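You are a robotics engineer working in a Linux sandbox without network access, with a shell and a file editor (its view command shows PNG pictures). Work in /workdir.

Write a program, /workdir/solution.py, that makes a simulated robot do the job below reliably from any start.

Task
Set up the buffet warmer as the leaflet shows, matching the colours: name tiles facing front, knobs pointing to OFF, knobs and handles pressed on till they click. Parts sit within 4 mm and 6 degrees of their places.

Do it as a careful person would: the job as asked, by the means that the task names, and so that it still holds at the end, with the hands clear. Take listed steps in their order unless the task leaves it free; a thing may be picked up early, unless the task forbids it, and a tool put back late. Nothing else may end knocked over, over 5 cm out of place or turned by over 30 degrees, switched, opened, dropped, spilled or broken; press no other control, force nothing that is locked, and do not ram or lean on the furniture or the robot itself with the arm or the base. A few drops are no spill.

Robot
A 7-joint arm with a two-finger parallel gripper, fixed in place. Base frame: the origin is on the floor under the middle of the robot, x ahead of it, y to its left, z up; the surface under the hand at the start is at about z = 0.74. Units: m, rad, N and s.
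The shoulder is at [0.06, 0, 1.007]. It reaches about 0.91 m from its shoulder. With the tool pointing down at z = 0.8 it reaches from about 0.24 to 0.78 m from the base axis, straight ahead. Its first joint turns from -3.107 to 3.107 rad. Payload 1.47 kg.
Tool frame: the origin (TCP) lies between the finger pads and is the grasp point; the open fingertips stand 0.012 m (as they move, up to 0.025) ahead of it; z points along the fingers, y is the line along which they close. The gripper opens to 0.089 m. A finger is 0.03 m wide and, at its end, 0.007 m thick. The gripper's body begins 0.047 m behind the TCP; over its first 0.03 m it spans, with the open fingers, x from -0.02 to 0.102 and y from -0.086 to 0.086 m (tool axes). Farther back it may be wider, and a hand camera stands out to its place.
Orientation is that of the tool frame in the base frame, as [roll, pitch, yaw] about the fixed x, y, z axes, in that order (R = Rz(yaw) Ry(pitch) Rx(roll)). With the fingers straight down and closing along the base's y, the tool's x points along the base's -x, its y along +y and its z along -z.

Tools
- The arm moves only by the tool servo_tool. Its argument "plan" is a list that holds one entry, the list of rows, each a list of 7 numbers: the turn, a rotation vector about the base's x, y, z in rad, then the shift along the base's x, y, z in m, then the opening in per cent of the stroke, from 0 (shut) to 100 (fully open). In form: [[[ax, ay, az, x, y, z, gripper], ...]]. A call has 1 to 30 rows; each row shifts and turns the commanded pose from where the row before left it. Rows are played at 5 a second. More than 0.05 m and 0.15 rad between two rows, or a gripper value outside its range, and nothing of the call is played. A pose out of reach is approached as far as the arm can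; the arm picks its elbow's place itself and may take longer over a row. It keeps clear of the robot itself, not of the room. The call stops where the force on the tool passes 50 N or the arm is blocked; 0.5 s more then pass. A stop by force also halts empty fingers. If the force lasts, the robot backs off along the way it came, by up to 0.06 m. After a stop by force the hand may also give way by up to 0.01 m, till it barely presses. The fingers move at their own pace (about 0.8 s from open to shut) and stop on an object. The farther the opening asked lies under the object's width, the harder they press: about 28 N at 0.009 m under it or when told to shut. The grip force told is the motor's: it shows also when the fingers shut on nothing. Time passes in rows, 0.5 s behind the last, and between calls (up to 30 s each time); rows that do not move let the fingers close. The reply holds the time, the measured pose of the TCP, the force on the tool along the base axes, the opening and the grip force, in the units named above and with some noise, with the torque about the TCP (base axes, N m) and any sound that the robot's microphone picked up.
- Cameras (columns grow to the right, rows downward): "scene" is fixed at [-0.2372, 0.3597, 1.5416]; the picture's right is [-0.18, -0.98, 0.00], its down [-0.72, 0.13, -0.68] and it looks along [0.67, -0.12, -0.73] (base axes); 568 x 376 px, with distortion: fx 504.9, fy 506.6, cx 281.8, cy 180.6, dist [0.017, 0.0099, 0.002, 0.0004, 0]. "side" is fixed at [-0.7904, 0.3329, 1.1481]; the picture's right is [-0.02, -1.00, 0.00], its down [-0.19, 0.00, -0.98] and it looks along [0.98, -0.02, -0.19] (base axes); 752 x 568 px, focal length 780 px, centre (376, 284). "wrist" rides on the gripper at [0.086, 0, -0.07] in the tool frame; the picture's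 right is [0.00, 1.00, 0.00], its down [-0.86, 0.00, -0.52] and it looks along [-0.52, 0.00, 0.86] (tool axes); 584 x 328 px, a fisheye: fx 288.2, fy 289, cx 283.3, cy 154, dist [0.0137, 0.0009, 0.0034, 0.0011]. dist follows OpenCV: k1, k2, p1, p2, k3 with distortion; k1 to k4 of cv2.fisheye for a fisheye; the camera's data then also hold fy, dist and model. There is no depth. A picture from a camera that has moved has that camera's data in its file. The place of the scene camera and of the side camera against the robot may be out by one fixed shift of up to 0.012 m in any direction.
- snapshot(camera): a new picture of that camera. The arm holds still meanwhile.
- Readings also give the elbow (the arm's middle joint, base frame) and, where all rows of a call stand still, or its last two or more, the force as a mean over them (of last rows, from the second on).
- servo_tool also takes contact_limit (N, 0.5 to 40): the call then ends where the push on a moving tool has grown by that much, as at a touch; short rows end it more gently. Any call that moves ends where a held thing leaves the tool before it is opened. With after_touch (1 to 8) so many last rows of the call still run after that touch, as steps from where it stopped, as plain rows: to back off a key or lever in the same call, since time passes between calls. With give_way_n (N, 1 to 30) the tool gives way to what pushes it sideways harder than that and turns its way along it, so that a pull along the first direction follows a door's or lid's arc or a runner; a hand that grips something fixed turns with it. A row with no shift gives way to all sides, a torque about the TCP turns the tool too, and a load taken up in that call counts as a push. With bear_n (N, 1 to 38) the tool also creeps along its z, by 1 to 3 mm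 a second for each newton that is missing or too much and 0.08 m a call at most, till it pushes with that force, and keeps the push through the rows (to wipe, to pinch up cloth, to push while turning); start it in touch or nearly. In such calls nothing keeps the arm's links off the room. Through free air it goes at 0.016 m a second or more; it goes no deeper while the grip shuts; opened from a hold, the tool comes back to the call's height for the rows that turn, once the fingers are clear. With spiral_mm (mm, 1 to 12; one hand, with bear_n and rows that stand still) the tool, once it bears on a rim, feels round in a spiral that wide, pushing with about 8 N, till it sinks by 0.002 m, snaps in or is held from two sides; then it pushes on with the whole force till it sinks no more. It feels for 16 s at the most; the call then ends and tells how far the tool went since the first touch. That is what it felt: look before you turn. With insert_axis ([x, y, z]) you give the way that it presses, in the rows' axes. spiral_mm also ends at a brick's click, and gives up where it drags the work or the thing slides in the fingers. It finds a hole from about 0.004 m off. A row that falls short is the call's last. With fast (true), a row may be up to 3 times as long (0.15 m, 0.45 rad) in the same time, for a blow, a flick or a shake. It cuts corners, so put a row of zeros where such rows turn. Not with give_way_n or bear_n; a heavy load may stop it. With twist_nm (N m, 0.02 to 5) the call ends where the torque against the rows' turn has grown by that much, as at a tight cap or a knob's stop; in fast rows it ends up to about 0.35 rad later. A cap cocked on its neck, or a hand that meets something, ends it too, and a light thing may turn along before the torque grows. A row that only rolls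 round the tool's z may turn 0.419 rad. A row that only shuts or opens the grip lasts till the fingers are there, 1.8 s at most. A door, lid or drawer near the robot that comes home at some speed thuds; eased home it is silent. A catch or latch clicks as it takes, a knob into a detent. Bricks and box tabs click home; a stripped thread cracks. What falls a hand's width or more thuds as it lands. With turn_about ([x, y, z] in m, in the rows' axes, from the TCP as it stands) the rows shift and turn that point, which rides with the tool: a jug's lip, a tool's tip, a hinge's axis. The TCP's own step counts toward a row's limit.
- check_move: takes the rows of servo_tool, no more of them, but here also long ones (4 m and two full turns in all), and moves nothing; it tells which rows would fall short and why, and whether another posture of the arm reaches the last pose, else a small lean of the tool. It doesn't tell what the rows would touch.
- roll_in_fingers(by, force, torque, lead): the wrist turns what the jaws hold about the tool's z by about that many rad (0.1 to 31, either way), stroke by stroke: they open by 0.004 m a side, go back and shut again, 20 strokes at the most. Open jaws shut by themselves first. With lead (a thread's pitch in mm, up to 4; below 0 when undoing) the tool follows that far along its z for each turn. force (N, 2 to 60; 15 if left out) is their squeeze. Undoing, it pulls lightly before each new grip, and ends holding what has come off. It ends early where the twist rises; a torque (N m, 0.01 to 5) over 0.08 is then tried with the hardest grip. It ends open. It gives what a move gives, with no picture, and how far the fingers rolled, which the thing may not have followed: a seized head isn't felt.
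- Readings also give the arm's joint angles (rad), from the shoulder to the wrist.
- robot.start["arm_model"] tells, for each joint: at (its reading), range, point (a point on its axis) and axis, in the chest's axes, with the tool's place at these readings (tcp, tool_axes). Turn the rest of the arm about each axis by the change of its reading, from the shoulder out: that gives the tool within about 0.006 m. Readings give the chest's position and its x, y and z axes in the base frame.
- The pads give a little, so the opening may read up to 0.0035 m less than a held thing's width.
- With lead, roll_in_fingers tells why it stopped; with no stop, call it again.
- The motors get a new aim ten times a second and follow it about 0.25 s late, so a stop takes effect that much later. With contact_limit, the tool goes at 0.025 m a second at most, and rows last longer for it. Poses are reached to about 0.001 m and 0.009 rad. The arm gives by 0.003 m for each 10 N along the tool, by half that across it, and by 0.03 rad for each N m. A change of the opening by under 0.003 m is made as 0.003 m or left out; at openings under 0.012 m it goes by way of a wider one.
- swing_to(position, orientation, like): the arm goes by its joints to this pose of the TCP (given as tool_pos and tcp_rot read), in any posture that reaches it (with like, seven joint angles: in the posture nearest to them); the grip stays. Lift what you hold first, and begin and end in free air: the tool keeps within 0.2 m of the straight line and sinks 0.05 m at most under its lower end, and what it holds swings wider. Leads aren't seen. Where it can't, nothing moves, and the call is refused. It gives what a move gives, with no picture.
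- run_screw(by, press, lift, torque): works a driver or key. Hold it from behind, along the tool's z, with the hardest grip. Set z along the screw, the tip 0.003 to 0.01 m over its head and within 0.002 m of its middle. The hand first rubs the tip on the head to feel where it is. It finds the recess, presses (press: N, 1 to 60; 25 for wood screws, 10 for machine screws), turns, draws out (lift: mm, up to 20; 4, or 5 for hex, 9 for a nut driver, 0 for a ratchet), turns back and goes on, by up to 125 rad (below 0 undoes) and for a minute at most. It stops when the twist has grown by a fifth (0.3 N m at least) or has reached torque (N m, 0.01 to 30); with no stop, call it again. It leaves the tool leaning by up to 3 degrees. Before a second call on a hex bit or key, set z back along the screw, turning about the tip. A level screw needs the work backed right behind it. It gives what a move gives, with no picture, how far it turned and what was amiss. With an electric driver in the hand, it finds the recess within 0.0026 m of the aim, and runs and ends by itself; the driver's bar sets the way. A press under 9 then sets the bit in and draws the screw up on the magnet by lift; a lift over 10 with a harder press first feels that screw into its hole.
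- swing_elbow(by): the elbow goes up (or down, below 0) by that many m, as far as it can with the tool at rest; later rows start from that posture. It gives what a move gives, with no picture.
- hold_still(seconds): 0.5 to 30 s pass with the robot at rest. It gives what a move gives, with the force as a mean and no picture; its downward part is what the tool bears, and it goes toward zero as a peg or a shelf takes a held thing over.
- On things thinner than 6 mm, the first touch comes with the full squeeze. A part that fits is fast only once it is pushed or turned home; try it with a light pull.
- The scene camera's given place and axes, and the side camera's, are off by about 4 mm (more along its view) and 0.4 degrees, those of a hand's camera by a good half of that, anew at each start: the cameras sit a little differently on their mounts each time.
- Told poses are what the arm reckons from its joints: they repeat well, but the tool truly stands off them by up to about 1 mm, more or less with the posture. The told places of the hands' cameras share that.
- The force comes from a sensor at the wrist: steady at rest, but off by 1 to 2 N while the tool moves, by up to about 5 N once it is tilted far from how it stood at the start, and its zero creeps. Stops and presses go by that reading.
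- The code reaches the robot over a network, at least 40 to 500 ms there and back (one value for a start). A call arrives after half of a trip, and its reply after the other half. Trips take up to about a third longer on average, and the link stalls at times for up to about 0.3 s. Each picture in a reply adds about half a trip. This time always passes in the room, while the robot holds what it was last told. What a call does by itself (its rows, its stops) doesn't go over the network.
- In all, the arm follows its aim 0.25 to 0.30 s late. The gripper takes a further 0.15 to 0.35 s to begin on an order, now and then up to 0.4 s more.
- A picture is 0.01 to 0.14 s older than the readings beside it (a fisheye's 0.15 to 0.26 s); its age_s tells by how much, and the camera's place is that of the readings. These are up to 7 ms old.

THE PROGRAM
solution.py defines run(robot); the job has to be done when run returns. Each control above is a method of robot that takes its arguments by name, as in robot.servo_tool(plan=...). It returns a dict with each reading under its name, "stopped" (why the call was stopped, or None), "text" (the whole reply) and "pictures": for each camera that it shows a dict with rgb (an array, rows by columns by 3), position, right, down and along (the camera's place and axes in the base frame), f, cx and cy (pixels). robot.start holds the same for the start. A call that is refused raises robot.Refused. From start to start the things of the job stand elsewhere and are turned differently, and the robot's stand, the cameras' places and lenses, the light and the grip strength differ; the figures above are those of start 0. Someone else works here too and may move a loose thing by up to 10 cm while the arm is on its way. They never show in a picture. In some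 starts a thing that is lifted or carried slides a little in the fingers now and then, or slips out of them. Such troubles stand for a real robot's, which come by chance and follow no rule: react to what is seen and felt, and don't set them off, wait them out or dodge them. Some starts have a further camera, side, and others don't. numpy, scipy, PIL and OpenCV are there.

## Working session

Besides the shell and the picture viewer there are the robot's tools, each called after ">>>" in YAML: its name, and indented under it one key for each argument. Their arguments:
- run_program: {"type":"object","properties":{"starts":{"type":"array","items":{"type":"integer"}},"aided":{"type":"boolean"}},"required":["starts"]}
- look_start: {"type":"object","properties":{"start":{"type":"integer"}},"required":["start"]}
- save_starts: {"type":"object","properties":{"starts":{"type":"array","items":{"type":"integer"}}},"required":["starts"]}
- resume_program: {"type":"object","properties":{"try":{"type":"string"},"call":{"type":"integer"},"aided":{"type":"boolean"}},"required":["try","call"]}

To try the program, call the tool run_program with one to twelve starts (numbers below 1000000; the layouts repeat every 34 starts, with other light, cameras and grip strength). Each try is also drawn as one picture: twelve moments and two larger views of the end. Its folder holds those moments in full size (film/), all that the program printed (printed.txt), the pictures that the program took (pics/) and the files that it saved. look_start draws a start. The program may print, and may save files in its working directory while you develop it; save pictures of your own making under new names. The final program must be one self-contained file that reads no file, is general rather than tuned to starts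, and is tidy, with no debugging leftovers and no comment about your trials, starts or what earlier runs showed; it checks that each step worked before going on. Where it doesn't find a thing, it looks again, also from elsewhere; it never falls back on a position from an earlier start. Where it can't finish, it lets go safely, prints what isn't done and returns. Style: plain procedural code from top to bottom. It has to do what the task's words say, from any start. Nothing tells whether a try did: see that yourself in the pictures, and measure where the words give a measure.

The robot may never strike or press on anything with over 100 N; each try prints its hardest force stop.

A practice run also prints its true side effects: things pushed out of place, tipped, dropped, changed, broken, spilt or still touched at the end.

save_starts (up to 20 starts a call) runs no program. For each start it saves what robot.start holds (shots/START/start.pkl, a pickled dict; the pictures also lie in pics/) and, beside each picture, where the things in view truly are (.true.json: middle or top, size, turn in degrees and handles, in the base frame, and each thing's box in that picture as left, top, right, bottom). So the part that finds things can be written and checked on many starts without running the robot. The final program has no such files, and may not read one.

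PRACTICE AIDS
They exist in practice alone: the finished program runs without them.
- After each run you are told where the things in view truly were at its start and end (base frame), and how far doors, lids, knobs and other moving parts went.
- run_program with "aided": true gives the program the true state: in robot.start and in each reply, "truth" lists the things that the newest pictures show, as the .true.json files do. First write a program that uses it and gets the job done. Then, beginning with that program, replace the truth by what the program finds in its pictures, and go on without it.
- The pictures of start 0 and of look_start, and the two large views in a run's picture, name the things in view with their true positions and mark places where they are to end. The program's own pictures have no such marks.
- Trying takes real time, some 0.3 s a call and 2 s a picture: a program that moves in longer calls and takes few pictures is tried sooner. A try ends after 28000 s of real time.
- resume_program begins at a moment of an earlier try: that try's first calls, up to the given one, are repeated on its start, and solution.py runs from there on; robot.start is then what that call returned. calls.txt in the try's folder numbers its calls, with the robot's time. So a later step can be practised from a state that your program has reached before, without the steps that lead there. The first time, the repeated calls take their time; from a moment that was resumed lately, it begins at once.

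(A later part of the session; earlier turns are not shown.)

```bash
cd /workdir; ls runs/023_start17; grep -n "" runs/023_start17/log.txt | sed -n 1,200p | cut -c1-230
```

```text
calls.txt
film
film.png
log.txt
pics
printed.txt
solution.py
views.pkl
1:t55 known warmer:0.00 table:0.00 leaflet:0.00 crock:0.47 crock:0.60 crock:0.62 lid:1.28 lid:1.27 lid:1.24 spoon:1.06 spoon:0.96 spoon:1.04 tile:0.97 tile:0.96 tile:1.05 handle:1.01 handle:0.93 knob:0.99 knob:0.88 knob:0.88 mount
2:    v11 fit handle 0.58 d [-0.4  0.6  0. ] t [0.  0.  0.8] [  54.7 -163.3    0. ] r[  -0.    -0.  -179.5] [57.8 55.5 57.2]
3:      shows 0.56
4:t88 TAKE handle None cost 1.0 w18 grip z [ 0.5 -0.  -0.9] x [ 0.9 -0.   0.5] at [  54.7 -163.3    0. ] r[  -0.    -0.  -179.5] [ 1.   0.3 -0.4  2.1 -0.6  0.8  1.9]
5:    v12 fit handle 0.64 d [ 0.1 -0.7  0. ] t [0. 0. 0.] [  54.8 -164.     0. ] r[  -0.    -0.  -179.5] [63.6 62.9 63.5]
6:      shows 0.73
7:    t109 play {} asked [0. 0. 0.] went [0. 0. 0.] F [0.3 0.1 0. ] gap 18.0 |  
8:    v13 fit handle 0.32 d [ 0.1 -0.   0.2] t [-0.   0.1  0. ] in hand
9:      slid [ 0.1 -0.   4.2]
10:    v13 fit warmer 0.94 d [-0.  -0.1  0. ] t [ 0.  0. -0.] [0. 0. 0.] r[0. 0. 0.]
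11:      above 33.3 at [-199.    -1.4] 89.9 F [-0.   0.3 -0.1] off [ 0.6 -1.2] gap 18.0
12:      above 33.0 at [-196.5   -0.1] 90.0 F [0.1 0.1 0.1] off [-0.3  0.2] gap 18.0
13:      above 8.4 at [-199.9   -0.1] 90.0 F [0.3 0.7 0.5] off [0.2 0.4] gap 18.0
14:      above 8.1 at [-200.3    0.2] 90.0 F [0.1 0.4 0.4] off [-0.4  0.3] gap 18.0
15:      above 8.0 at [-199.5   -0.2] 91.0 F [-0.2  0.4  0.6] off [ 0.4 -0.2] gap 18.0
16:      above 7.9 at [-200.1   -0.1] 89.0 F [-0.1  0.2  0.5] off [-0.1 -0.1] gap 18.0
17:      above 7.7 at [-199.9    0.6] 90.0 F [0.1 0.1 0.4] off [ 0.  -0.1] gap 18.0
18:      above 7.8 at [-199.9    0.8] 90.0 F [0.1 0.2 0.3] off [-0.   0.1] gap 18.0
19:      above 7.7 at [-200.     0.4] 91.5 F [0.1 0.3 0.8] off [ 0.1 -0.2] gap 18.0
20:      above 7.8 at [-199.9    0.7] 89.1 F [-0.1  0.2  0.4] off [0.1 0.3] gap 18.0
21:      above 7.6 at [-200.6    1.6] 90.1 F [0.  0.  0.6] off [-0.7  0.6] gap 18.0
22:      above 7.6 at [-200.2   -0.5] 89.7 F [0.1 0.2 0.4] off [-0.6 -0.9] gap 18.0
23:      above 7.7 at [-201.4    1.1] 89.7 F [-0.2  0.3  0.6] off [-0.9 -0.1] gap 18.0
24:      above 7.9 at [-199.2    1.2] 90.3 F [-0.   0.1  0.5] off [-0.  0.] gap 18.0
25:      above 7.0 at [-200.    -1.9] 89.7 F [0.1 0.4 0.7] off [-0.5  0.1] gap 18.0
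26:      above 7.0 at [-200.9   -2.2] 89.7 F [0.2 0.2 0.7] off [-0.8 -0.3] gap 18.0
27:      above 6.9 at [-199.7   -1.9] 90.7 F [-0.   0.3  0.2] off [0.3 0. ] gap 18.0
28:      above 7.0 at [-200.7   -1.5] 88.7 F [0.3 0.3 0.3] off [-0.5  0.7] gap 18.0
29:      above 7.0 at [-200.6   -0.8] 89.9 F [0.1 0.1 0.3] off [-0.5  0.5] gap 18.0
30:      above 6.8 at [-200.3   -2.6] 89.5 F [0.1 0.2 0.4] off [-0.1  0.2] gap 18.0
31:      above 6.6 at [-200.8   -2.3] 89.5 F [-0.1  0.2  0.4] off [ 0.1 -0.1] gap 18.0
32:      above 6.9 at [-199.7   -1.6] 89.5 F [-0.   0.1  0.6] off [-0.2  0.6] gap 18.0
33:      above 7.4 at [-197.7   -0.1] 90.0 F [0.  0.  0.4] off [0.7 0.6] gap 18.0
34:      above 7.1 at [-199.2    0.6] 89.9 F [ 0.  -0.1  0.5] off [-0.5  0.2] gap 18.0
35:      above 7.2 at [-200.6    0.7] 90.1 F [-0.   0.1  0.6] off [-0.6 -0.6] gap 18.0
36:      above 7.0 at [-201.6    1. ] 90.1 F [-0.1  0.4  0.6] off [-0.3  0.4] gap 18.0
37:      above 7.2 at [-201.9   -0. ] 89.6 F [-0.2  0.3  0.6] off [-0.3  0.2] gap 18.0
38:      above -2.3 at [-199.6   -3.5] 90.2 F [-0.2  0.2  0.4] off [ 0.5 -0.5] gap 18.0
39:    t308 play {'bear_n': 8, 'insert_axis': [0, 0, -1]} asked [0. 0. 0.] went [ 0.4  0.8 -4.8] F [0.4 0.7 3.9] gap 18.0 |  
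40:    t310 play {'bear_n': 13, 'insert_axis': [0, 0, -1]} asked [0.1 0.1 0. ] went [ 0.5  0.4 -0.1] F [-2.6 -3.6 13.3] gap 18.0 |  
41:    t312 play {'bear_n': 17, 'insert_axis': [0, 0, -1]} asked [-0.4 -0.6  0. ] went [-0.1 -0.1 -0.1] F [-3.  -3.5 16.2] gap 18.0 |  
42:    t314 play {'bear_n': 21, 'insert_axis': [0, 0, -1]} asked [-0.5 -0.6  0. ] went [-0.1 -0.1 -0.1] F [-3.7 -3.9 20.7] gap 18.0 |  
43:    t320 play {} asked [0. 0. 0.] went [0.  0.1 0.1] F [0.1 0.3 0.1] gap 0.0 |  
44:    t328 play {'bear_n': 10, 'insert_axis': [0, 0, -1]} asked [0. 0. 0.] went [1.2 0.9 0. ] F [-1.6 -2.4 10.8] gap 0.0 |  
45:    t330 play {'bear_n': 16, 'insert_axis': [0, 0, -1]} asked [-0.2 -0.3  0. ] went [-0.1  0.   0. ] F [-3.9 -4.9 16.8] gap 0.0 |  
46:    t331 play {'bear_n': 22, 'insert_axis': [0, 0, -1]} asked [-0.5 -0.7  0. ] went [ 0.  -0.1 -0.1] F [-5.  -5.8 22. ] gap 0.0 |  
47:    t333 play {'bear_n': 28, 'insert_axis': [0, 0, -1]} asked [-0.7 -0.8  0. ] went [-0.1 -0.1  0. ] F [-6.6 -7.1 28.5] gap 0.0 |  
48:    t335 play {'bear_n': 36, 'insert_axis': [0, 0, -1]} asked [-0.9 -1.   0. ] went [-0.2 -0.2  0. ] F [-7.7 -9.  35.9] gap 0.0 |  
49:a handle: it does not click
50:    v15 fit warmer 0.85 d [ 0.3 -0.1  0. ] t [ 0.   0.  -0.1] [0. 0. 0.] r[0. 0. 0.]
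51:    v16 fit handle 0.32 d [-0.1 -4.   0. ] t [-0.  -0.   0.5] [-200.5   -4.3   76. ] r[ 0.  -0.  90.6] [30.2 35.4 29.9]
52:      shows 0.27
53:t350 TAKE handle None cost 0.0 w18 grip z [ 0.  0. -1.] x [-1.  0. -0.] at [-200.5   -4.3   76. ] r[ 0.  -0.  90.6] [ 0.8  0.7 -0.   1.1  0.   1.3  0.1]
54:    v17 fit handle 0.28 d [ 1.  -0.9  0. ] t [ 0.   0.  -1.2] [-199.5   -5.1   76. ] r[ 0.   0.  89.4] [28.5 29.2 25.8]
55:      shows 0.22
56:    t364 play {} asked [0. 0. 0.] went [0. 0. 0.] F [0.  0.3 0. ] gap 18.0 |  
57:    v18 fit handle 0.20 d [ 0.  -0.   0.1] t [-0.  0. -0.] in hand
58:      slid [ 0.  -0.   0.1]
59:    v18 fit warmer 0.90 d [-0.2  0.6 -0. ] t [0. 0. 0.] [0. 0. 0.] r[ 0.  0. -0.]
60:      above -0.0 at [-200.3    0.5] -89.8 F [-0.1 -0.1  0.3] off [-0.1  0.4] gap 17.7
61:    t384 play {'bear_n': 8, 'insert_axis': [0, 0, -1]} asked [0. 0. 0.] went [-0.1 -0.1 -0.2] F [-3.6 -3.9  7.1] gap 17.7 |  
62:    t386 play {'bear_n': 13, 'insert_axis': [0, 0, -1]} asked [-0.5 -0.6  0. ] went [-0.1  0.  -0.1] F [-5.  -4.9 13. ] gap 17.7 |  
63:    t388 play {'bear_n': 17, 'insert_axis': [0, 0, -1]} asked [-0.7 -0.7  0. ] went [ 0.  -0.1 -0.1] F [-4.5 -5.  17.4] gap 17.7 |  
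64:    t389 play {'bear_n': 21, 'insert_axis': [0, 0, -1]} asked [-0.7 -0.7  0. ] went [ 0.4 -0.4  0. ] F [-4.5 -4.5 21.4] gap 17.7 |  
65:    t391 play {'bear_n': 25, 'insert_axis': [0, 0, -1]} asked [-0.7 -0.7  0. ] went [ 0.   0.  -0.1] F [-3.5 -4.1 24.5] gap 17.7 |  
66:    t397 play {} asked [0. 0. 0.] went [0. 0. 0.] F [ 0.1  0.3 -0.1] gap 0.0 |  
67:    t405 play {'bear_n': 10, 'insert_axis': [0, 0, -1]} asked [0. 0. 0.] went [ 0.3  0.5 -0.1] F [-1.6 -1.3 10. ] gap 0.0 |  
68:    t406 play {'bear_n': 16, 'insert_axis': [0, 0, -1]} asked [-0.2 -0.2  0. ] went [0. 0. 0.] F [-4.  -3.8 16.5] gap 0.0 |  
69:    t408 play {'bear_n': 22, 'insert_axis': [0, 0, -1]} asked [-0.5 -0.6  0. ] went [-0.1 -0.1  0. ] F [-3.4 -3.9 21.9] gap 0.0 |  
70:    t410 play {'bear_n': 28, 'insert_axis': [0, 0, -1]} asked [-0.5 -0.6  0. ] went [0. 0. 0.] F [-4.5 -4.5 27.9] gap 0.0 |  
71:    t412 play {'bear_n': 36, 'insert_axis': [0, 0, -1]} asked [-0.6 -0.7  0. ] went [ 0.   0.  -0.1] F [-7.5 -7.9 36.8] gap 0.0 |  
72:a handle: it does not click
73:    v20 fit warmer 0.83 d [-0.3 -0.2  0. ] t [0. 0. 0.] [-0.  0.  0.] r[ 0.  0. -0.]
74:    v21 fit handle 0.34 d [ 0.2 -5.7  0. ] t [0.  0.  0.3] [-199.7   -5.    76. ] r[  0.    0.  -89.8] [33.2 33.2 36.6]
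75:      shows 0.22
76:t427 TAKE handle None cost 0.0 w18 grip z [ 0.  0. -1.] x [-1.  0. -0.] at [-199.7   -5.    76. ] r[  0.    0.  -89.8] [ 0.8  0.7 -0.   1.1  0.   1.3  0.1]
77:    v22 fit handle 0.45 d [  0.2 -10.    0. ] t [ 0.   0.  -0.2] [-199.6  -15.1   76. ] r[  0.   0. -90.] [37.6 34.3 48.1]
78:      shows 0.56
79:a handle: it has moved
80:    v24 fit warmer 0.87 d [ 0.2 -0.1  0. ] t [ 0.  0. -0.] [0. 0. 0.] r[0. 0. 0.]
81:    v25 fit handle 0.55 d [-0.4 -1.3  0. ] t [0.  0.  0.2] [-200.2  -16.3   76. ] r[  0.    0.  -89.7] [54.6 52.8 54.3]
82:      shows 0.61
83:t442 TAKE handle None cost 0.0 w18 grip z [ 0.  0. -1.] x [-1.  0. -0.] at [-200.2  -16.3   76. ] r[  0.    0.  -89.7] [ 0.8  0.7 -0.   1.2  0.   1.3  0.1]
84:    v26 fit handle 0.51 d [ 0.1 -0.3  0. ] t [ 0.   0.  -0.2] [-200.1  -16.6   76. ] r[  0.    0.  -89.9] [50.6 50.7 49.8]
85:      shows 0.49
86:    t455 play {} asked [0. 0. 0.] went [0.  0.1 0. ] F [0.1 0.4 0. ] gap 17.7 |  
87:    v27 fit handle 0.39 d [ 0.1 -0.  -0. ] t [-0. -0. -0.] in hand
88:      slid [ 0.1  0.  -0. ]
89:    v27 fit warmer 0.92 d [0.3 0.3 0.1] t [0. 0. 0.] [-0.  0.  0.] r[0. 0. 0.]
90:      above 1.0 at [-200.3    0.5] -89.7 F [-0.4  0.1  0.5] off [-0.2  0.4] gap 17.7
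91:    t475 play {'bear_n': 8, 'insert_axis': [0, 0, -1]} asked [0. 0. 0.] went [ 0.   0.2 -0.1] F [-2.7 -2.4  8.1] gap 17.7 |  
92:    t477 play {'bear_n': 13, 'insert_axis': [0, 0, -1]} asked [-0.4 -0.4  0. ] went [ 0.  -0.1 -0.1] F [-3.6 -3.1 13. ] gap 17.7 |  
93:    t479 play {'bear_n': 17, 'insert_axis': [0, 0, -1]} asked [-0.5 -0.5  0. ] went [ 0.  -0.3 -1.1] F [-2.2 -2.4 15. ] gap 17.7 |  heard: snap
94:    v28 fit handle 0.43 d [0.3 0.7 0. ] t [0.  0.  0.5] [ 181.6 -169.2   -0. ] r[0.  0.  4.6] [42.8 42.  42.9]
95:      shows 0.38
96:t492 TAKE handle None cost 2.8 w23 grip z [ 0.3 -0.5 -0.8] x [1.  0.1 0.2] at [ 181.6 -169.2   -0. ] r[0.  0.  4.6] [ 0.5  0.9 -0.1  1.1 -0.4  1.5  1.2]
97:    v29 fit handle 0.37 d [-0.1 -0.6  0. ] t [ 0.   0.  -0.6] [ 181.5 -169.7   -0. ] r[0. 0. 4.] [37.3 37.4 37. ]
98:      shows 0.28
99:    t514 play {} asked [0. 0. 0.] went [-0.1 -0.1  0.3] F [-0.2 -0.1  0.5] gap 23.2 |  
100:    v30 fit handle 0.48 d [-0.  -0.1 -0. ] t [ 0.1 -0.1  0. ] in hand
101:      slid [-0.  -0.1  1. ]
102:    v30 fit warmer 0.93 d [-0.8  0.5 -0.1] t [0. 0. 0.] [0. 0. 0.] r[ 0.  0. -0.]
103:      above -0.7 at [200.    0.3] 89.9 F [-0.2  0.1  0.9] off [0.5 0. ] gap 23.2
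104:    t538 play {'bear_n': 8, 'insert_axis': [0, 0, -1]} asked [0. 0. 0.] went [ 0.2  0.1 -0.2] F [-3.4 -0.9  7.3] gap 23.2 |  
105:    t540 play {'bear_n': 13, 'insert_axis': [0, 0, -1]} asked [-0.5 -0.2  0. ] went [-0.1  0.  -0.1] F [-6.6 -1.6 12.9] gap 23.2 |  
106:    t542 play {'bear_n': 17, 'insert_axis': [0, 0, -1]} asked [-1.  -0.3  0. ] went [ 0.  -0.4 -1. ] F [-4.5 -1.7 15.5] gap 23.2 |  heard: snap
107:    v31 fit knob 0.65 d [-0.2  0.1  0. ] t [0. 0. 0.] [ -28.9 -177.2    0. ] r[ 0.   0.  67.8]
108:      shows 0.76
109:t563 TAKE knob None cost 1.5 w30 grip z [ 0.  -0.3 -1. ] x [-0.   1.  -0.3] at [ -28.9 -177.2    0. ] r[ 0.   0.  71.7] [ 0.7  0.3 -0.1  2.  -0.3  0.9 -1.1]
110:    v32 fit knob 0.75 d [ 0.4 -0.1  0. ] t [0. 0. 0.] [ -28.4 -177.3    0. ] r[ 0.   0.  71.7]
111:      shows 0.83
112:    t580 play {} asked [0. 0. 0.] went [0. 0. 0.] F [ 0.2  0.2 -0.2] gap 29.6 |  
113:    v33 fit knob 0.53 d [-0.2 -0.  -0.2] t [0. 0. 0.] in hand
114:      slid [-0.2 -0.  -0.2]
115:      TRUE in hand-est [ 0.7  0.2 -0.8] yaw 0.3 tilt 0
116:    v33 fit warmer 0.77 d [ 0.4 -0.   0. ] t [0.  0.  0.1] [-0.  0.  0.] r[ 0.  0. -0.]
117:      above 2.2 at [-94.8 -94.5] 0.1 F [-0.2  0.3  0.4] off [-0.   0.8] gap 29.6
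118:    t605 play {'bear_n': 8, 'insert_axis': [0, 0, -1]} asked [0. 0. 0.] went [ 0.  -0.1 -0.2] F [-1.7 -0.5  8.2] gap 29.6 |  
119:    t606 play {'bear_n': 13, 'insert_axis': [0, 0, -1]} asked [-0.3 -0.1  0. ] went [ 0.   0.1 -0.1] F [-3.8 -1.9 12.1] gap 29.6 |  
120:    t608 play {'bear_n': 17, 'insert_axis': [0, 0, -1]} asked [-0.6 -0.3  0. ] went [ 0.1  0.1 -0.1] F [-5.8 -3.5 17. ] gap 29.6 |  
121:    t610 play {'bear_n': 21, 'insert_axis': [0, 0, -1]} asked [-0.9 -0.6  0. ] went [-0.6  0.  -1. ] F [-6.9 -3.4 22. ] gap 29.6 |  heard: snap
122:    t613 NEWPOS white heat knob [505. 354. 782.] tilt 0 yaw -47.0 tool [507.2 356.2 807.4] was [array([382., 322., 750.]), array([424., 278., 750.]), array([489., 249., 750.])]
123:      TRUE placed-est [-0.   0.5  0. ] yaw 0.4 tilt 0
124:    v34 fit knob 0.49 d [ 0.  -0.2  0. ] t [0. 0. 0.] [-95.  -95.2  32. ] r[0. 0. 0.]
125:      pointer True -0.3
126:    v35 fit knob 0.59 d [0.4 0.1 0. ] t [0. 0. 0.] [-154.9 -207.2    0. ] r[ 0.  0. 52.]
127:      shows 0.62
128:t627 TAKE knob None cost 1.7 w30 grip z [-0.   0.3 -1. ] x [-0.   1.   0.3] at [-154.9 -207.2    0. ] r[ 0.   0.  56.4] [ 0.6  0.   0.1  2.4  0.4  0.6 -1.4]
129:    v36 fit knob 0.65 d [-0.1 -0.   0. ] t [0. 0. 0.] [-155.  -207.2    0. ] r[ 0.   0.  56.4]
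130:      shows 0.81
131:    t643 play {} asked [0. 0. 0.] went [0.  0.1 0.2] F [-0.1  0.5  0.2] gap 29.9 |  
132:    v37 fit knob 0.39 d [-0.5  0.  -0.7] t [ 0.  -0.1 -0. ] in hand
133:      slid [-0.5  0.  -0.7]
134:      TRUE in hand-est [ 0.5 -0.8  0.7] yaw -0.4 tilt 0
135:    v37 fit warmer 0.81 d [ 0.3 -0.3 -0.2] t [0. 0. 0.] [ 0. -0.  0.] r[ 0.  0. -0.]
136:      above 2.0 at [ 30.3 -94.8] 0.2 F [-0.3  0.3  0.3] off [0.3 0.2] gap 29.9
137:    t668 play {'bear_n': 8, 'insert_axis': [0, 0, -1]} asked [0. 0. 0.] went [ 0.2  0.1 -0.2] F [-3.9 -1.5  8.1] gap 29.9 |  
138:    t670 play {'bear_n': 13, 'insert_axis': [0, 0, -1]} asked [-0.6 -0.3  0. ] went [ 0.   0.1 -0.1] F [-4.5 -1.8 13. ] gap 29.9 |  
139:    t671 play {'bear_n': 17, 'insert_axis': [0, 0, -1]} asked [-0.7 -0.3  0. ] went [ 0.   0.  -0.1] F [-6.5 -2.6 16.3] gap 29.9 |  
140:    t673 play {'bear_n': 21, 'insert_axis': [0, 0, -1]} asked [-1.  -0.5  0. ] went [-0.6  0.1 -0.7] F [-7.5 -3.1 21.3] gap 29.9 |  heard: snap
141:    t676 NEWPOS white heat knob [590. 262. 782.] tilt 0 yaw -48.0 tool [587.3 259.7 806.8] was [array([489., 249., 750.]), array([505., 354., 782.])]
142:      TRUE placed-est [0.1 0.8 0.1] yaw -0.6 tilt 0
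143:    v38 fit knob 0.49 d [ 0.  -0.1  0. ] t [0. 0. 0.] [ 30.  -95.1  32. ] r[ 0.  0. -0.]
144:      pointer True -0.3
145:    v39 fit knob 0.68 d [ 0.2 -0.5  0. ] t [0. 0. 0.] [ -94.6 -206.5    0.1] r[  0.    0.  138.7]
146:      shows 0.77
147:t682 TAKE knob None cost 1.8 w30 grip z [-0.   0.2 -1. ] x [ 0.3 -1.  -0.2] at [ -94.6 -206.5    0.1] r[  0.    0.  141.1] [0.6 0.3 0.  2.  0.1 1.  0.3]
148:    v40 fit knob 0.51 d [0.4 0.4 0. ] t [0. 0. 0.] [ -94.2 -206.1    0.1] r[  0.    0.  141.1]
149:      shows 0.45
150:    t699 play {} asked [0. 0. 0.] went [0.1 0.  0. ] F [-0.1  0.4 -0.2] gap 29.6 |  
151:    t706 play {} asked [ 248.6 -109.3   47.1] went [120.2 -52.3  22.9] F [-0.3  0.6  0.1] gap 0.0 | stopped in row 11: the held thing left the tool; the command 
152:      TRUE placed-est [-124.9    0.8    0.1] yaw -0.6 tilt 0
153:a knob: it is not in the fingers
154:    t711 NEWPOS white heat knob [528. 206. 755.] tilt 85 yaw 72.0 tool [ 499.6  350.  1034.2] was [array([489., 249., 750.]), array([590., 262., 782.])]
155:    v42 fit warmer 0.87 d [-0.   0.1  0. ] t [ 0.   0.  -0.1] [-0. -0.  0.] r[ 0.  0. -0.]
156:t723 known warmer:0.00 table:0.00 leaflet:0.00 crock:0.47 crock:0.60 crock:0.62 lid:1.28 lid:1.27 lid:1.24 spoon:1.06 spoon:0.96 spoon:1.04 tile:0.97 tile:0.96 tile:1.05 handle:1.01 handle:0.93 knob:0.99 knob:0.88 knob:0.69 mo
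157:    v46 fit knob 0.22 d [-1.8 -0.1  0. ] t [0. 0. 0.] [  28.2 -179.9    0.1] r[  0.    0.  -29.3]
158:      shows 0.36
159:t727 TAKE knob None cost 3.8 w30 grip z [ 0.  -0.2 -1. ] x [-0.   1.  -0.2] at [  28.2 -179.9    0.1] r[ 0.   0.  72.4] [ 0.5  0.3 -0.   2.  -0.2  0.8 -1.3]
160:    v47 fit knob 0.30 d [2.9 1.6 0. ] t [ 0.  0. -0.] [  31.1 -178.3    0.1] r[ 0.   0.  72.4]
161:      shows 0.57
162:    t749 play {} asked [0. 0. 0.] went [0.2 0.2 0.3] F [-0.1  0.5  0.1] gap 32.8 |  
163:    v48 fit knob 0.10 d [-0.1 -0.  -0.1] t [-0. -0. -0.] in hand
164:      slid [-0.1 -0.  -0.1]
165:      TRUE in hand-est [ 0.4  0.4 -5. ] yaw 47.1 tilt 85
166:    v48 fit warmer 0.78 d [-0.2  0.2 -0.3] t [0.  0.  0.1] [0. 0. 0.] r[ 0.  0. -0.]
167:      above 10.6 at [154.9 -94.7] -0.1 F [-0.7  0.6  0.6] off [-0.1 -0.2] gap 32.8
168:      above 10.8 at [159.  -94.6] -0.1 F [-0.6  0.7  0.5] off [0.6 0. ] gap 32.8
169:      above 10.5 at [155.1 -94.3] -0.1 F [-0.6  0.7  0.5] off [0.2 0.5] gap 32.8
170:      above 10.6 at [155.1 -95.6] 0.3 F [-0.4  0.5  0.7] off [0.1 0.3] gap 32.8
171:      above 10.5 at [155.7 -95. ] -0.1 F [-0.6  0.4  0.6] off [-0.4  0.5] gap 32.8
172:      above 10.6 at [156.3 -94. ] -0.2 F [-0.6  0.2  0.7] off [ 0.3 -0.1] gap 32.8
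173:      above 11.0 at [154.9 -93.1] 0.4 F [-0.6  0.5  0.6] off [0.1 0.4] gap 32.8
174:      above 11.2 at [153.4 -94. ] -0.1 F [-0.4  0.6  0.6] off [-0.5  0.2] gap 32.8
175:      above 10.6 at [153.9 -95.3] -0.2 F [-0.4 -0.   0.8] off [ 0.1 -0.1] gap 32.8
176:      above 10.7 at [154.3 -96.9] -0.1 F [-0.4  0.3  0.6] off [-0.4  0.3] gap 32.8
177:      above 10.7 at [157.  -96.6] 0.4 F [-0.3  0.4  0.5] off [0.7 0.3] gap 32.8
178:      above 10.5 at [157.3 -95.3] -0.2 F [-0.2  0.2  0.6] off [0.2 0.4] gap 32.8
179:      above 10.7 at [157.8 -94.8] -0.2 F [-0.4  0.3  0.6] off [ 0.4 -0.2] gap 32.8
180:      above 10.3 at [156.6 -93.1] 0.3 F [-0.4  0.3  0.7] off [-0.3  0.3] gap 32.8
181:      above 10.4 at [156.8 -93.4] 0.3 F [-0.5  0.2  0.5] off [ 0.2 -0.3] gap 32.8
182:      above 10.5 at [157.5 -92.7] 0.3 F [-0.6  0.1  0.4] off [0.3 0.4] gap 32.8
183:      above 10.4 at [156.3 -92.8] 0.3 F [-0.4  0.2  0.6] off [0.4 0.3] gap 32.8
184:      above 10.3 at [156.7 -93.6] 0.3 F [-0.4  0.3  0.3] off [0.1 0.2] gap 32.8
185:      above 11.3 at [152.8 -92.8] -0.1 F [-0.4  0.4  0.4] off [0.2 0.7] gap 32.8
186:      above 11.1 at [152.6 -95. ] -0.2 F [-0.3  0.3  0.3] off [ 0.1 -0.4] gap 32.8
187:      above 10.5 at [153.5 -96.1] 0.4 F [-0.4  0.2  0.4] off [ 0.5 -0.1] gap 32.8
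188:      above 10.6 at [153.5 -97.6] -0.1 F [-0.4  0.5  0.4] off [-0.1 -0.6] gap 32.8
189:      above 10.6 at [155.3 -98.1] -0.1 F [-0.4  0.3  0.5] off [0.6 0.2] gap 32.8
190:      above 10.6 at [155.7 -98.2] 0.4 F [-0.6  0.3  0.3] off [-0.5 -0.2] gap 32.8
191:      above 10.5 at [157.4 -97.1] -0.2 F [-0.5  0.2  0.3] off [-0.   0.4] gap 32.5
192:      above 10.5 at [158.4 -96.1] -0.2 F [-0.4  0.2  0.3] off [0.1 0.2] gap 32.5
193:      above 10.5 at [158.8 -94.6] 0.3 F [-0.2  0.3  0.4] off [0.3 0.2] gap 32.5
194:      above 10.4 at [158.2 -93.2] 0.3 F [-0.2  0.4  0.3] off [-0.2  0.1] gap 32.5
195:      above 11.3 at [151.4 -92.3] 0.3 F [-0.3  0.3  0.3] off [0.  0.9] gap 32.5
196:      above 11.1 at [151.5 -95. ] 0.3 F [-0.4  0.1  0.5] off [ 0.2 -0.1] gap 32.5
197:      above 11.2 at [151.3 -96.4] 0.2 F [-0.4  0.2  0.4] off [-0.2 -0.1] gap 32.5
198:      above 10.3 at [152.7 -97.2] -0.3 F [-0.4  0.2  0.5] off [0.4 0.3] gap 32.5
199:      above 10.5 at [153.3 -98. ] 0.2 F [-0.4  0.2  0.2] off [-0.2  0.2] gap 32.5
200:a knob: it does not go into its seat
```

```bash
cd /workdir; grep -n "" runs/023_start17/calls.txt | sed -n 50,85p | cut -c1-260; sed -n 200,330p runs/023_start17/log.txt | grep -v above | cut -c1-230; cat runs/023_start17/printed.txt | tail -12
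```

```text
50:50 124.9 s servo_tool
51:51 125.9 s servo_tool
52:52 127.0 s servo_tool
53:53 128.0 s servo_tool
54:54 129.8 s servo_tool
55:55 131.1 s servo_tool
56:56 132.1 s servo_tool
57:57 133.2 s servo_tool
58:58 134.2 s servo_tool
59:59 136.6 s servo_tool
60:60 137.9 s servo_tool
61:61 138.9 s servo_tool
62:62 141.5 s servo_tool
63:63 142.8 s servo_tool
64:64 143.8 s servo_tool
65:65 144.9 s servo_tool
66:66 145.9 s servo_tool
67:67 148.2 s servo_tool
68:68 149.5 s servo_tool
69:69 150.5 s servo_tool
70:70 151.5 s servo_tool
71:71 152.6 s servo_tool
72:72 154.8 s servo_tool
73:73 156.1 s servo_tool
74:74 157.1 s servo_tool
75:75 158.2 s servo_tool
76:76 159.2 s servo_tool
77:77 161.5 s servo_tool
78:78 162.8 s servo_tool
79:79 163.8 s servo_tool
80:80 166.2 s servo_tool
81:81 167.5 s servo_tool
82:82 168.5 s servo_tool
83:83 169.6 s servo_tool
84:84 170.6 s servo_tool
85:85 173.0 s servo_tool
a knob: it does not go into its seat
    v50 fit warmer 0.87 d [-0.  -0.3  0. ] t [0.  0.  0.1] [-0.  0.  0.] r[ 0.  0. -0.]
    v51 fit knob 0.13 d [-0.1 -0.  -0.1] t [-0. -0. -0.] in hand
      slid [-0.1 -0.  -0.1]
      TRUE in hand-est [ 1.2  0.2 -5.7] yaw 48.7 tilt 87
    v51 fit warmer 0.77 d [ 0.2  0.7 -0.2] t [0.  0.  0.1] [-0.  0.  0.] r[ 0.  0. -0.]
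a knob: it does not go into its seat
    v53 fit warmer 0.86 d [ 0.4 -0.1  0. ] t [ 0.  0. -0.] [0. 0. 0.] r[0. 0. 0.]
    v54 fit knob 0.14 d [-0.3  0.  -0.3] t [0. 0. 0.] in hand
      slid [-0.3 -0.  -0.3]
      TRUE in hand-est [ 0.9  1.1 -5.1] yaw 49.4 tilt 87
    v55 fit knob 0.19 d [-2.9 -2.2  0. ] t [-0. -0.  0.] [  27.7 -180.3    0.2] r[-0.   0.  72.3]
      shows 0.36
t1248 TAKE knob None cost 3.8 w30 grip z [ 0.2  0.  -1. ] x [-1.   0.  -0.2] at [  27.7 -180.3    0.2] r[  0.   -0.  -25.2] [ 0.5  0.3 -0.   2.  -0.2  0.9 -1.2]
    v56 fit knob 0.29 d [1.7 0.1 0. ] t [-0. -0. -0.] [  29.4 -180.3    0.2] r[  0.   -0.  -25.2]
      shows 0.51
    t1271 play {} asked [0. 0. 0.] went [0. 0. 0.] F [-0.8  0.1 -0.2] gap 20.0 |  
    t1272 NEWPOS white heat knob [524. 205. 755.] tilt 85 yaw 109.0 tool [526.  204.7 771.4] was [array([590., 262., 782.]), array([528., 206., 755.])]
a knob: the fingers did not get hold of it
    v58 fit warmer 0.86 d [-0.1  0.6  0. ] t [0. 0. 0.] [0. 0. 0.] r[ 0.  0. -0.]
t1290 known warmer:0.00 table:0.00 leaflet:0.00 crock:0.47 crock:0.60 crock:0.62 lid:1.28 lid:1.27 lid:1.24 spoon:1.06 spoon:0.96 spoon:1.04 tile:0.97 tile:0.96 tile:1.05 handle:1.01 handle:0.93 knob:0.99 knob:0.88 knob:0.70 mount
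    v62 fit knob 0.22 d [-0.5 -2.5  0. ] t [0. 0. 0.] [  27.4 -185.3    0.2] r[  0.    0.  -68.9]
      shows 0.36
t1296 TAKE knob None cost 1.9 w30 grip z [-0.   0.2 -1. ] x [ 0.3 -1.  -0.2] at [  27.4 -185.3    0.2] r[  -0.    -0.  -153.7] [ 0.5  0.4 -0.   1.9 -0.2  0.9 -0.9]
    v63 fit knob 0.32 d [ 0.9 -0.2  0. ] t [0. 0. 0.] [  28.3 -185.5    0.2] r[  -0.    -0.  -153.7]
      shows 0.61
    t1316 play {} asked [0. 0. 0.] went [-0.1  0.  -0.2] F [-1.   0.5  0.1] gap 20.0 |  
    t1317 NEWPOS white heat knob [522. 212. 755.] tilt 85 yaw 86.0 tool [522.  202.7 771. ] was [array([590., 262., 782.]), array([528., 206., 755.]), array([524., 205., 755.])]
a knob: the fingers did not get hold of it
a handle: it does not click
a handle: it does not click
a handle: it has moved
a knob: it is not in the fingers
a knob: it does not go into its seat
a knob: it does not go into its seat
a knob: the fingers did not get hold of it
a knob: the fingers did not get hold of it
```

```bash
cd /workdir; for f in runs/*/log.txt; do n=$(grep -c TAKE $f); s=$(grep " slid " $f | sed 's/.*\[//; s/\]//' | awk '$3>2.5{printf "%s ",$3}'); o=$(grep -c "not in the fingers" $f); m=$(grep -cE "not where it was|has moved" $f); [ $n -gt 3 ] && echo "$(basename $(dirname $f)) takes $n slides: $s out:$o moved:$m"; done; grep -B8 "not in the fingers" runs/01*/log.txt | cut -c1-250
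```

```text
013_start2 takes 18 slides:  out:0 moved:1
013_start27 takes 5 slides:  out:0 moved:2
013_start3 takes 18 slides:  out:0 moved:2
013_start41 takes 20 slides:  out:0 moved:4
013_start6 takes 10 slides:  out:1 moved:0
015_start12 takes 5 slides:  out:0 moved:1
015_start15 takes 12 slides:  out:0 moved:1
015_start19 takes 6 slides:  out:0 moved:0
015_start2 takes 9 slides:  out:0 moved:0
015_start20 takes 20 slides:  out:0 moved:5
015_start27 takes 18 slides: 11.7  out:0 moved:0
015_start3 takes 6 slides:  out:0 moved:0
015_start30 takes 12 slides:  out:0 moved:0
015_start41 takes 13 slides: 6.1 5.7 3.5  out:0 moved:0
015_start47 takes 8 slides: 6.9  out:0 moved:0
015_start6 takes 6 slides:  out:0 moved:0
016_start12 takes 6 slides:  out:0 moved:1
016_start15 takes 17 slides: 18. 20.  out:0 moved:0
016_start2 takes 17 slides:  out:0 moved:0
016_start20 takes 14 slides: 2.8 20.9 20. 25.1 25. 25.  out:0 moved:0
016_start27 takes 17 slides: 18.  out:0 moved:0
016_start30 takes 16 slides: 14.9 7.  out:1 moved:1
016_start41 takes 18 slides: 6. 4.  out:1 moved:1
016_start47 takes 18 slides: 2.9 5.2  out:1 moved:0
016_start6 takes 4 slides: 3.2 7.8  out:0 moved:0
023_start12 takes 7 slides:  out:0 moved:0
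023_start17 takes 11 slides: 4.2  out:1 moved:1
023_start3 takes 6 slides:  out:0 moved:0
023_start6 takes 6 slides: 2.9  out:0 moved:0
runs/013_start6/log.txt-    v61 fit warmer 0.80 d [-0.1  0.8 -0.4] t [ 0.  0. -0.] [0. 0. 0.] r[ 0.  0. -0.]
runs/013_start6/log.txt-      above 13.2
runs/013_start6/log.txt-      above 12.8
runs/013_start6/log.txt-      above 12.3
runs/013_start6/log.txt-      above 14.2
runs/013_start6/log.txt-      above 11.8
runs/013_start6/log.txt-      above 11.5
runs/013_start6/log.txt-    t1136 play {} asked [-3.1 -2.6  0.4] went [-4.1 -2.6  0.8] F [-1.2  0.2  1.1] gap 0.0 | stopped in row 2: the held thing left the tool; the commande 
runs/013_start6/log.txt:a lid: it is not in the fingers
--
runs/016_start30/log.txt-      above 29.2 F [-0.1  0.1  0.9] off [-0.2 -0.3]
runs/016_start30/log.txt-      above 29.2 F [-0.1  0.2  0.7] off [ 0.5 -0.4]
runs/016_start30/log.txt-      above 29.2 F [-0.1  0.1  0.9] off [ 0.4 -0.7]
runs/016_start30/log.txt-      above 29.1 F [-0.2  0.   0.8] off [-0.1 -0.3]
runs/016_start30/log.txt-      above 29.0 F [0.1 0.1 0.6] off [ 0.2 -0.3]
runs/016_start30/log.txt-      above 29.0 F [-0.1  0.   0.7] off [ 0.3 -0.4]
runs/016_start30/log.txt-      above 28.7 F [-0.1  0.1  0.6] off [ 0.1 -0.1]
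runs/016_start30/log.txt-    t1424 play {} asked [0.  0.  9.4] went [-0.1  0.1  9.8] F [0.1 0.1 0. ] gap 7.1 | stopped in row 2: the held thing left the tool; the commande 
runs/016_start30/log.txt:red spoon: it is not in the fingers
--
runs/016_start41/log.txt-      above 34.8 F [ 0.4 -0.4  0.1] off [ 0.6 -0.5]
runs/016_start41/log.txt-      above 34.9 F [0.2 0.  0.2] off [-0.2  0.3]
runs/016_start41/log.txt-      above 34.9 F [0.1 0.  0. ] off [-0.3  0.3]
runs/016_start41/log.txt-      above 35.0 F [ 0.4  0.  -0.1] off [-0.3  0.1]
runs/016_start41/log.txt-      above 35.0 F [ 0.5  0.2 -0.4] off [-0.5 -0.1]
runs/016_start41/log.txt-      above 34.8 F [0.  0.2 0. ] off [-0.1 -0.5]
runs/016_start41/log.txt-      above 34.8 F [0.4 0.  0. ] off [0.5 0.4]
runs/016_start41/log.txt-      TRUE placed-est [ -1.  -10.   35.1] yaw 90.1 tilt 5
runs/016_start41/log.txt:green spoon: it is not in the fingers
--
runs/016_start47/log.txt-      TRUE placed-est [0.  0.1 0.1] yaw 49.8 tilt 0
runs/016_start47/log.txt-    v47 fit lid 0.87 d [ 0.7 -0.2  0. ] t [0. 0. 0.] [ 335.2 -149.6    0.1] r[0.  0.  0.7]
runs/016_start47/log.txt-      shows 0.90
runs/016_start47/log.txt-t687 TAKE lid None cost 0.1 w29 grip z [-0.   0.3 -0.9] x [-0.   0.9  0.3] at [ 335.2 -149.6    0.1] r[0.  0.  0.7] [-0.   0.8  0.   1.3  0.   0.7 -0. ]
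runs/016_start47/log.txt-    v48 fit lid 0.86 d [-0.1  0.1  0. ] t [0. 0. 0.] [ 335.1 -149.5    0.1] r[0.  0.  0.7]
runs/016_start47/log.txt-      shows 0.87
runs/016_start47/log.txt-    t704 play {} asked [0. 0. 0.] went [-0.1  0.1 -0.2] F [-0.1  0.4 -0.3] gap 29.6 |  
runs/016_start47/log.txt-    t708 play {'contact_limit': 9} asked [ 0.6  0.  21.8] went [ 1.2  0.3 22.4] F [ 0.   0.3 -0.4] gap 0.0 | stopped in row 5: the held thing left the tool; the commande 
runs/016_start47/log.txt:a lid: it is not in the fingers
```

```bash
cd /workdir/dev; cat mshow.py; python mshow.py 0 1 3 023_start17:12,13,14,16 
```

```text
# mshow.py zoom scale cols run:v,v run:v,v ... (n prefix: no outline)
from show import *
m=lib(); z,sc,cols=int(sys.argv[1]),float(sys.argv[2]),int(sys.argv[3]); ims=[]
for arg in sys.argv[4:]:
    run,vs=arg.split(':'); V=load(m,run)
    for k in vs.split(','):
        bare=k[0]=='n'; k=int(k.lstrip('n')); v=ready(m,V[k]); T=[]
        for kind,col,P0,P in v.fits:
            c=[t for t in v.things if t.kind==kind and t.colour==col]
            h=[x for x in c if x.is_held]
            t=h[0] if h else min(c,key=lambda t:np.linalg.norm(t.pose[:3,3]-P0[:3,3])) if c else m.new_thing(kind,P,col)
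            t.pose=P
            if not any(t is x for x in T): T.append(t)
        im=overlay(m,v,[] if bare else T,sc)
        if z:
            c=m.project(v,m.carry(T[0].pose,m.part_points(T[0].kind)).mean(0)) if T else np.array([283,200])
            o=(np.clip(c-z/2,0,[584-z,328-z])*sc).astype(int); n=int(z*sc)-1; im=im[o[1]:o[1]+n,o[0]:o[0]+n].copy()
        cv2.putText(im,run.split('start')[-1]+':%d'%k,(3,14),0,.5,(255,255,0),1); ims.append(im)
sheet(ims,cols=cols)
```

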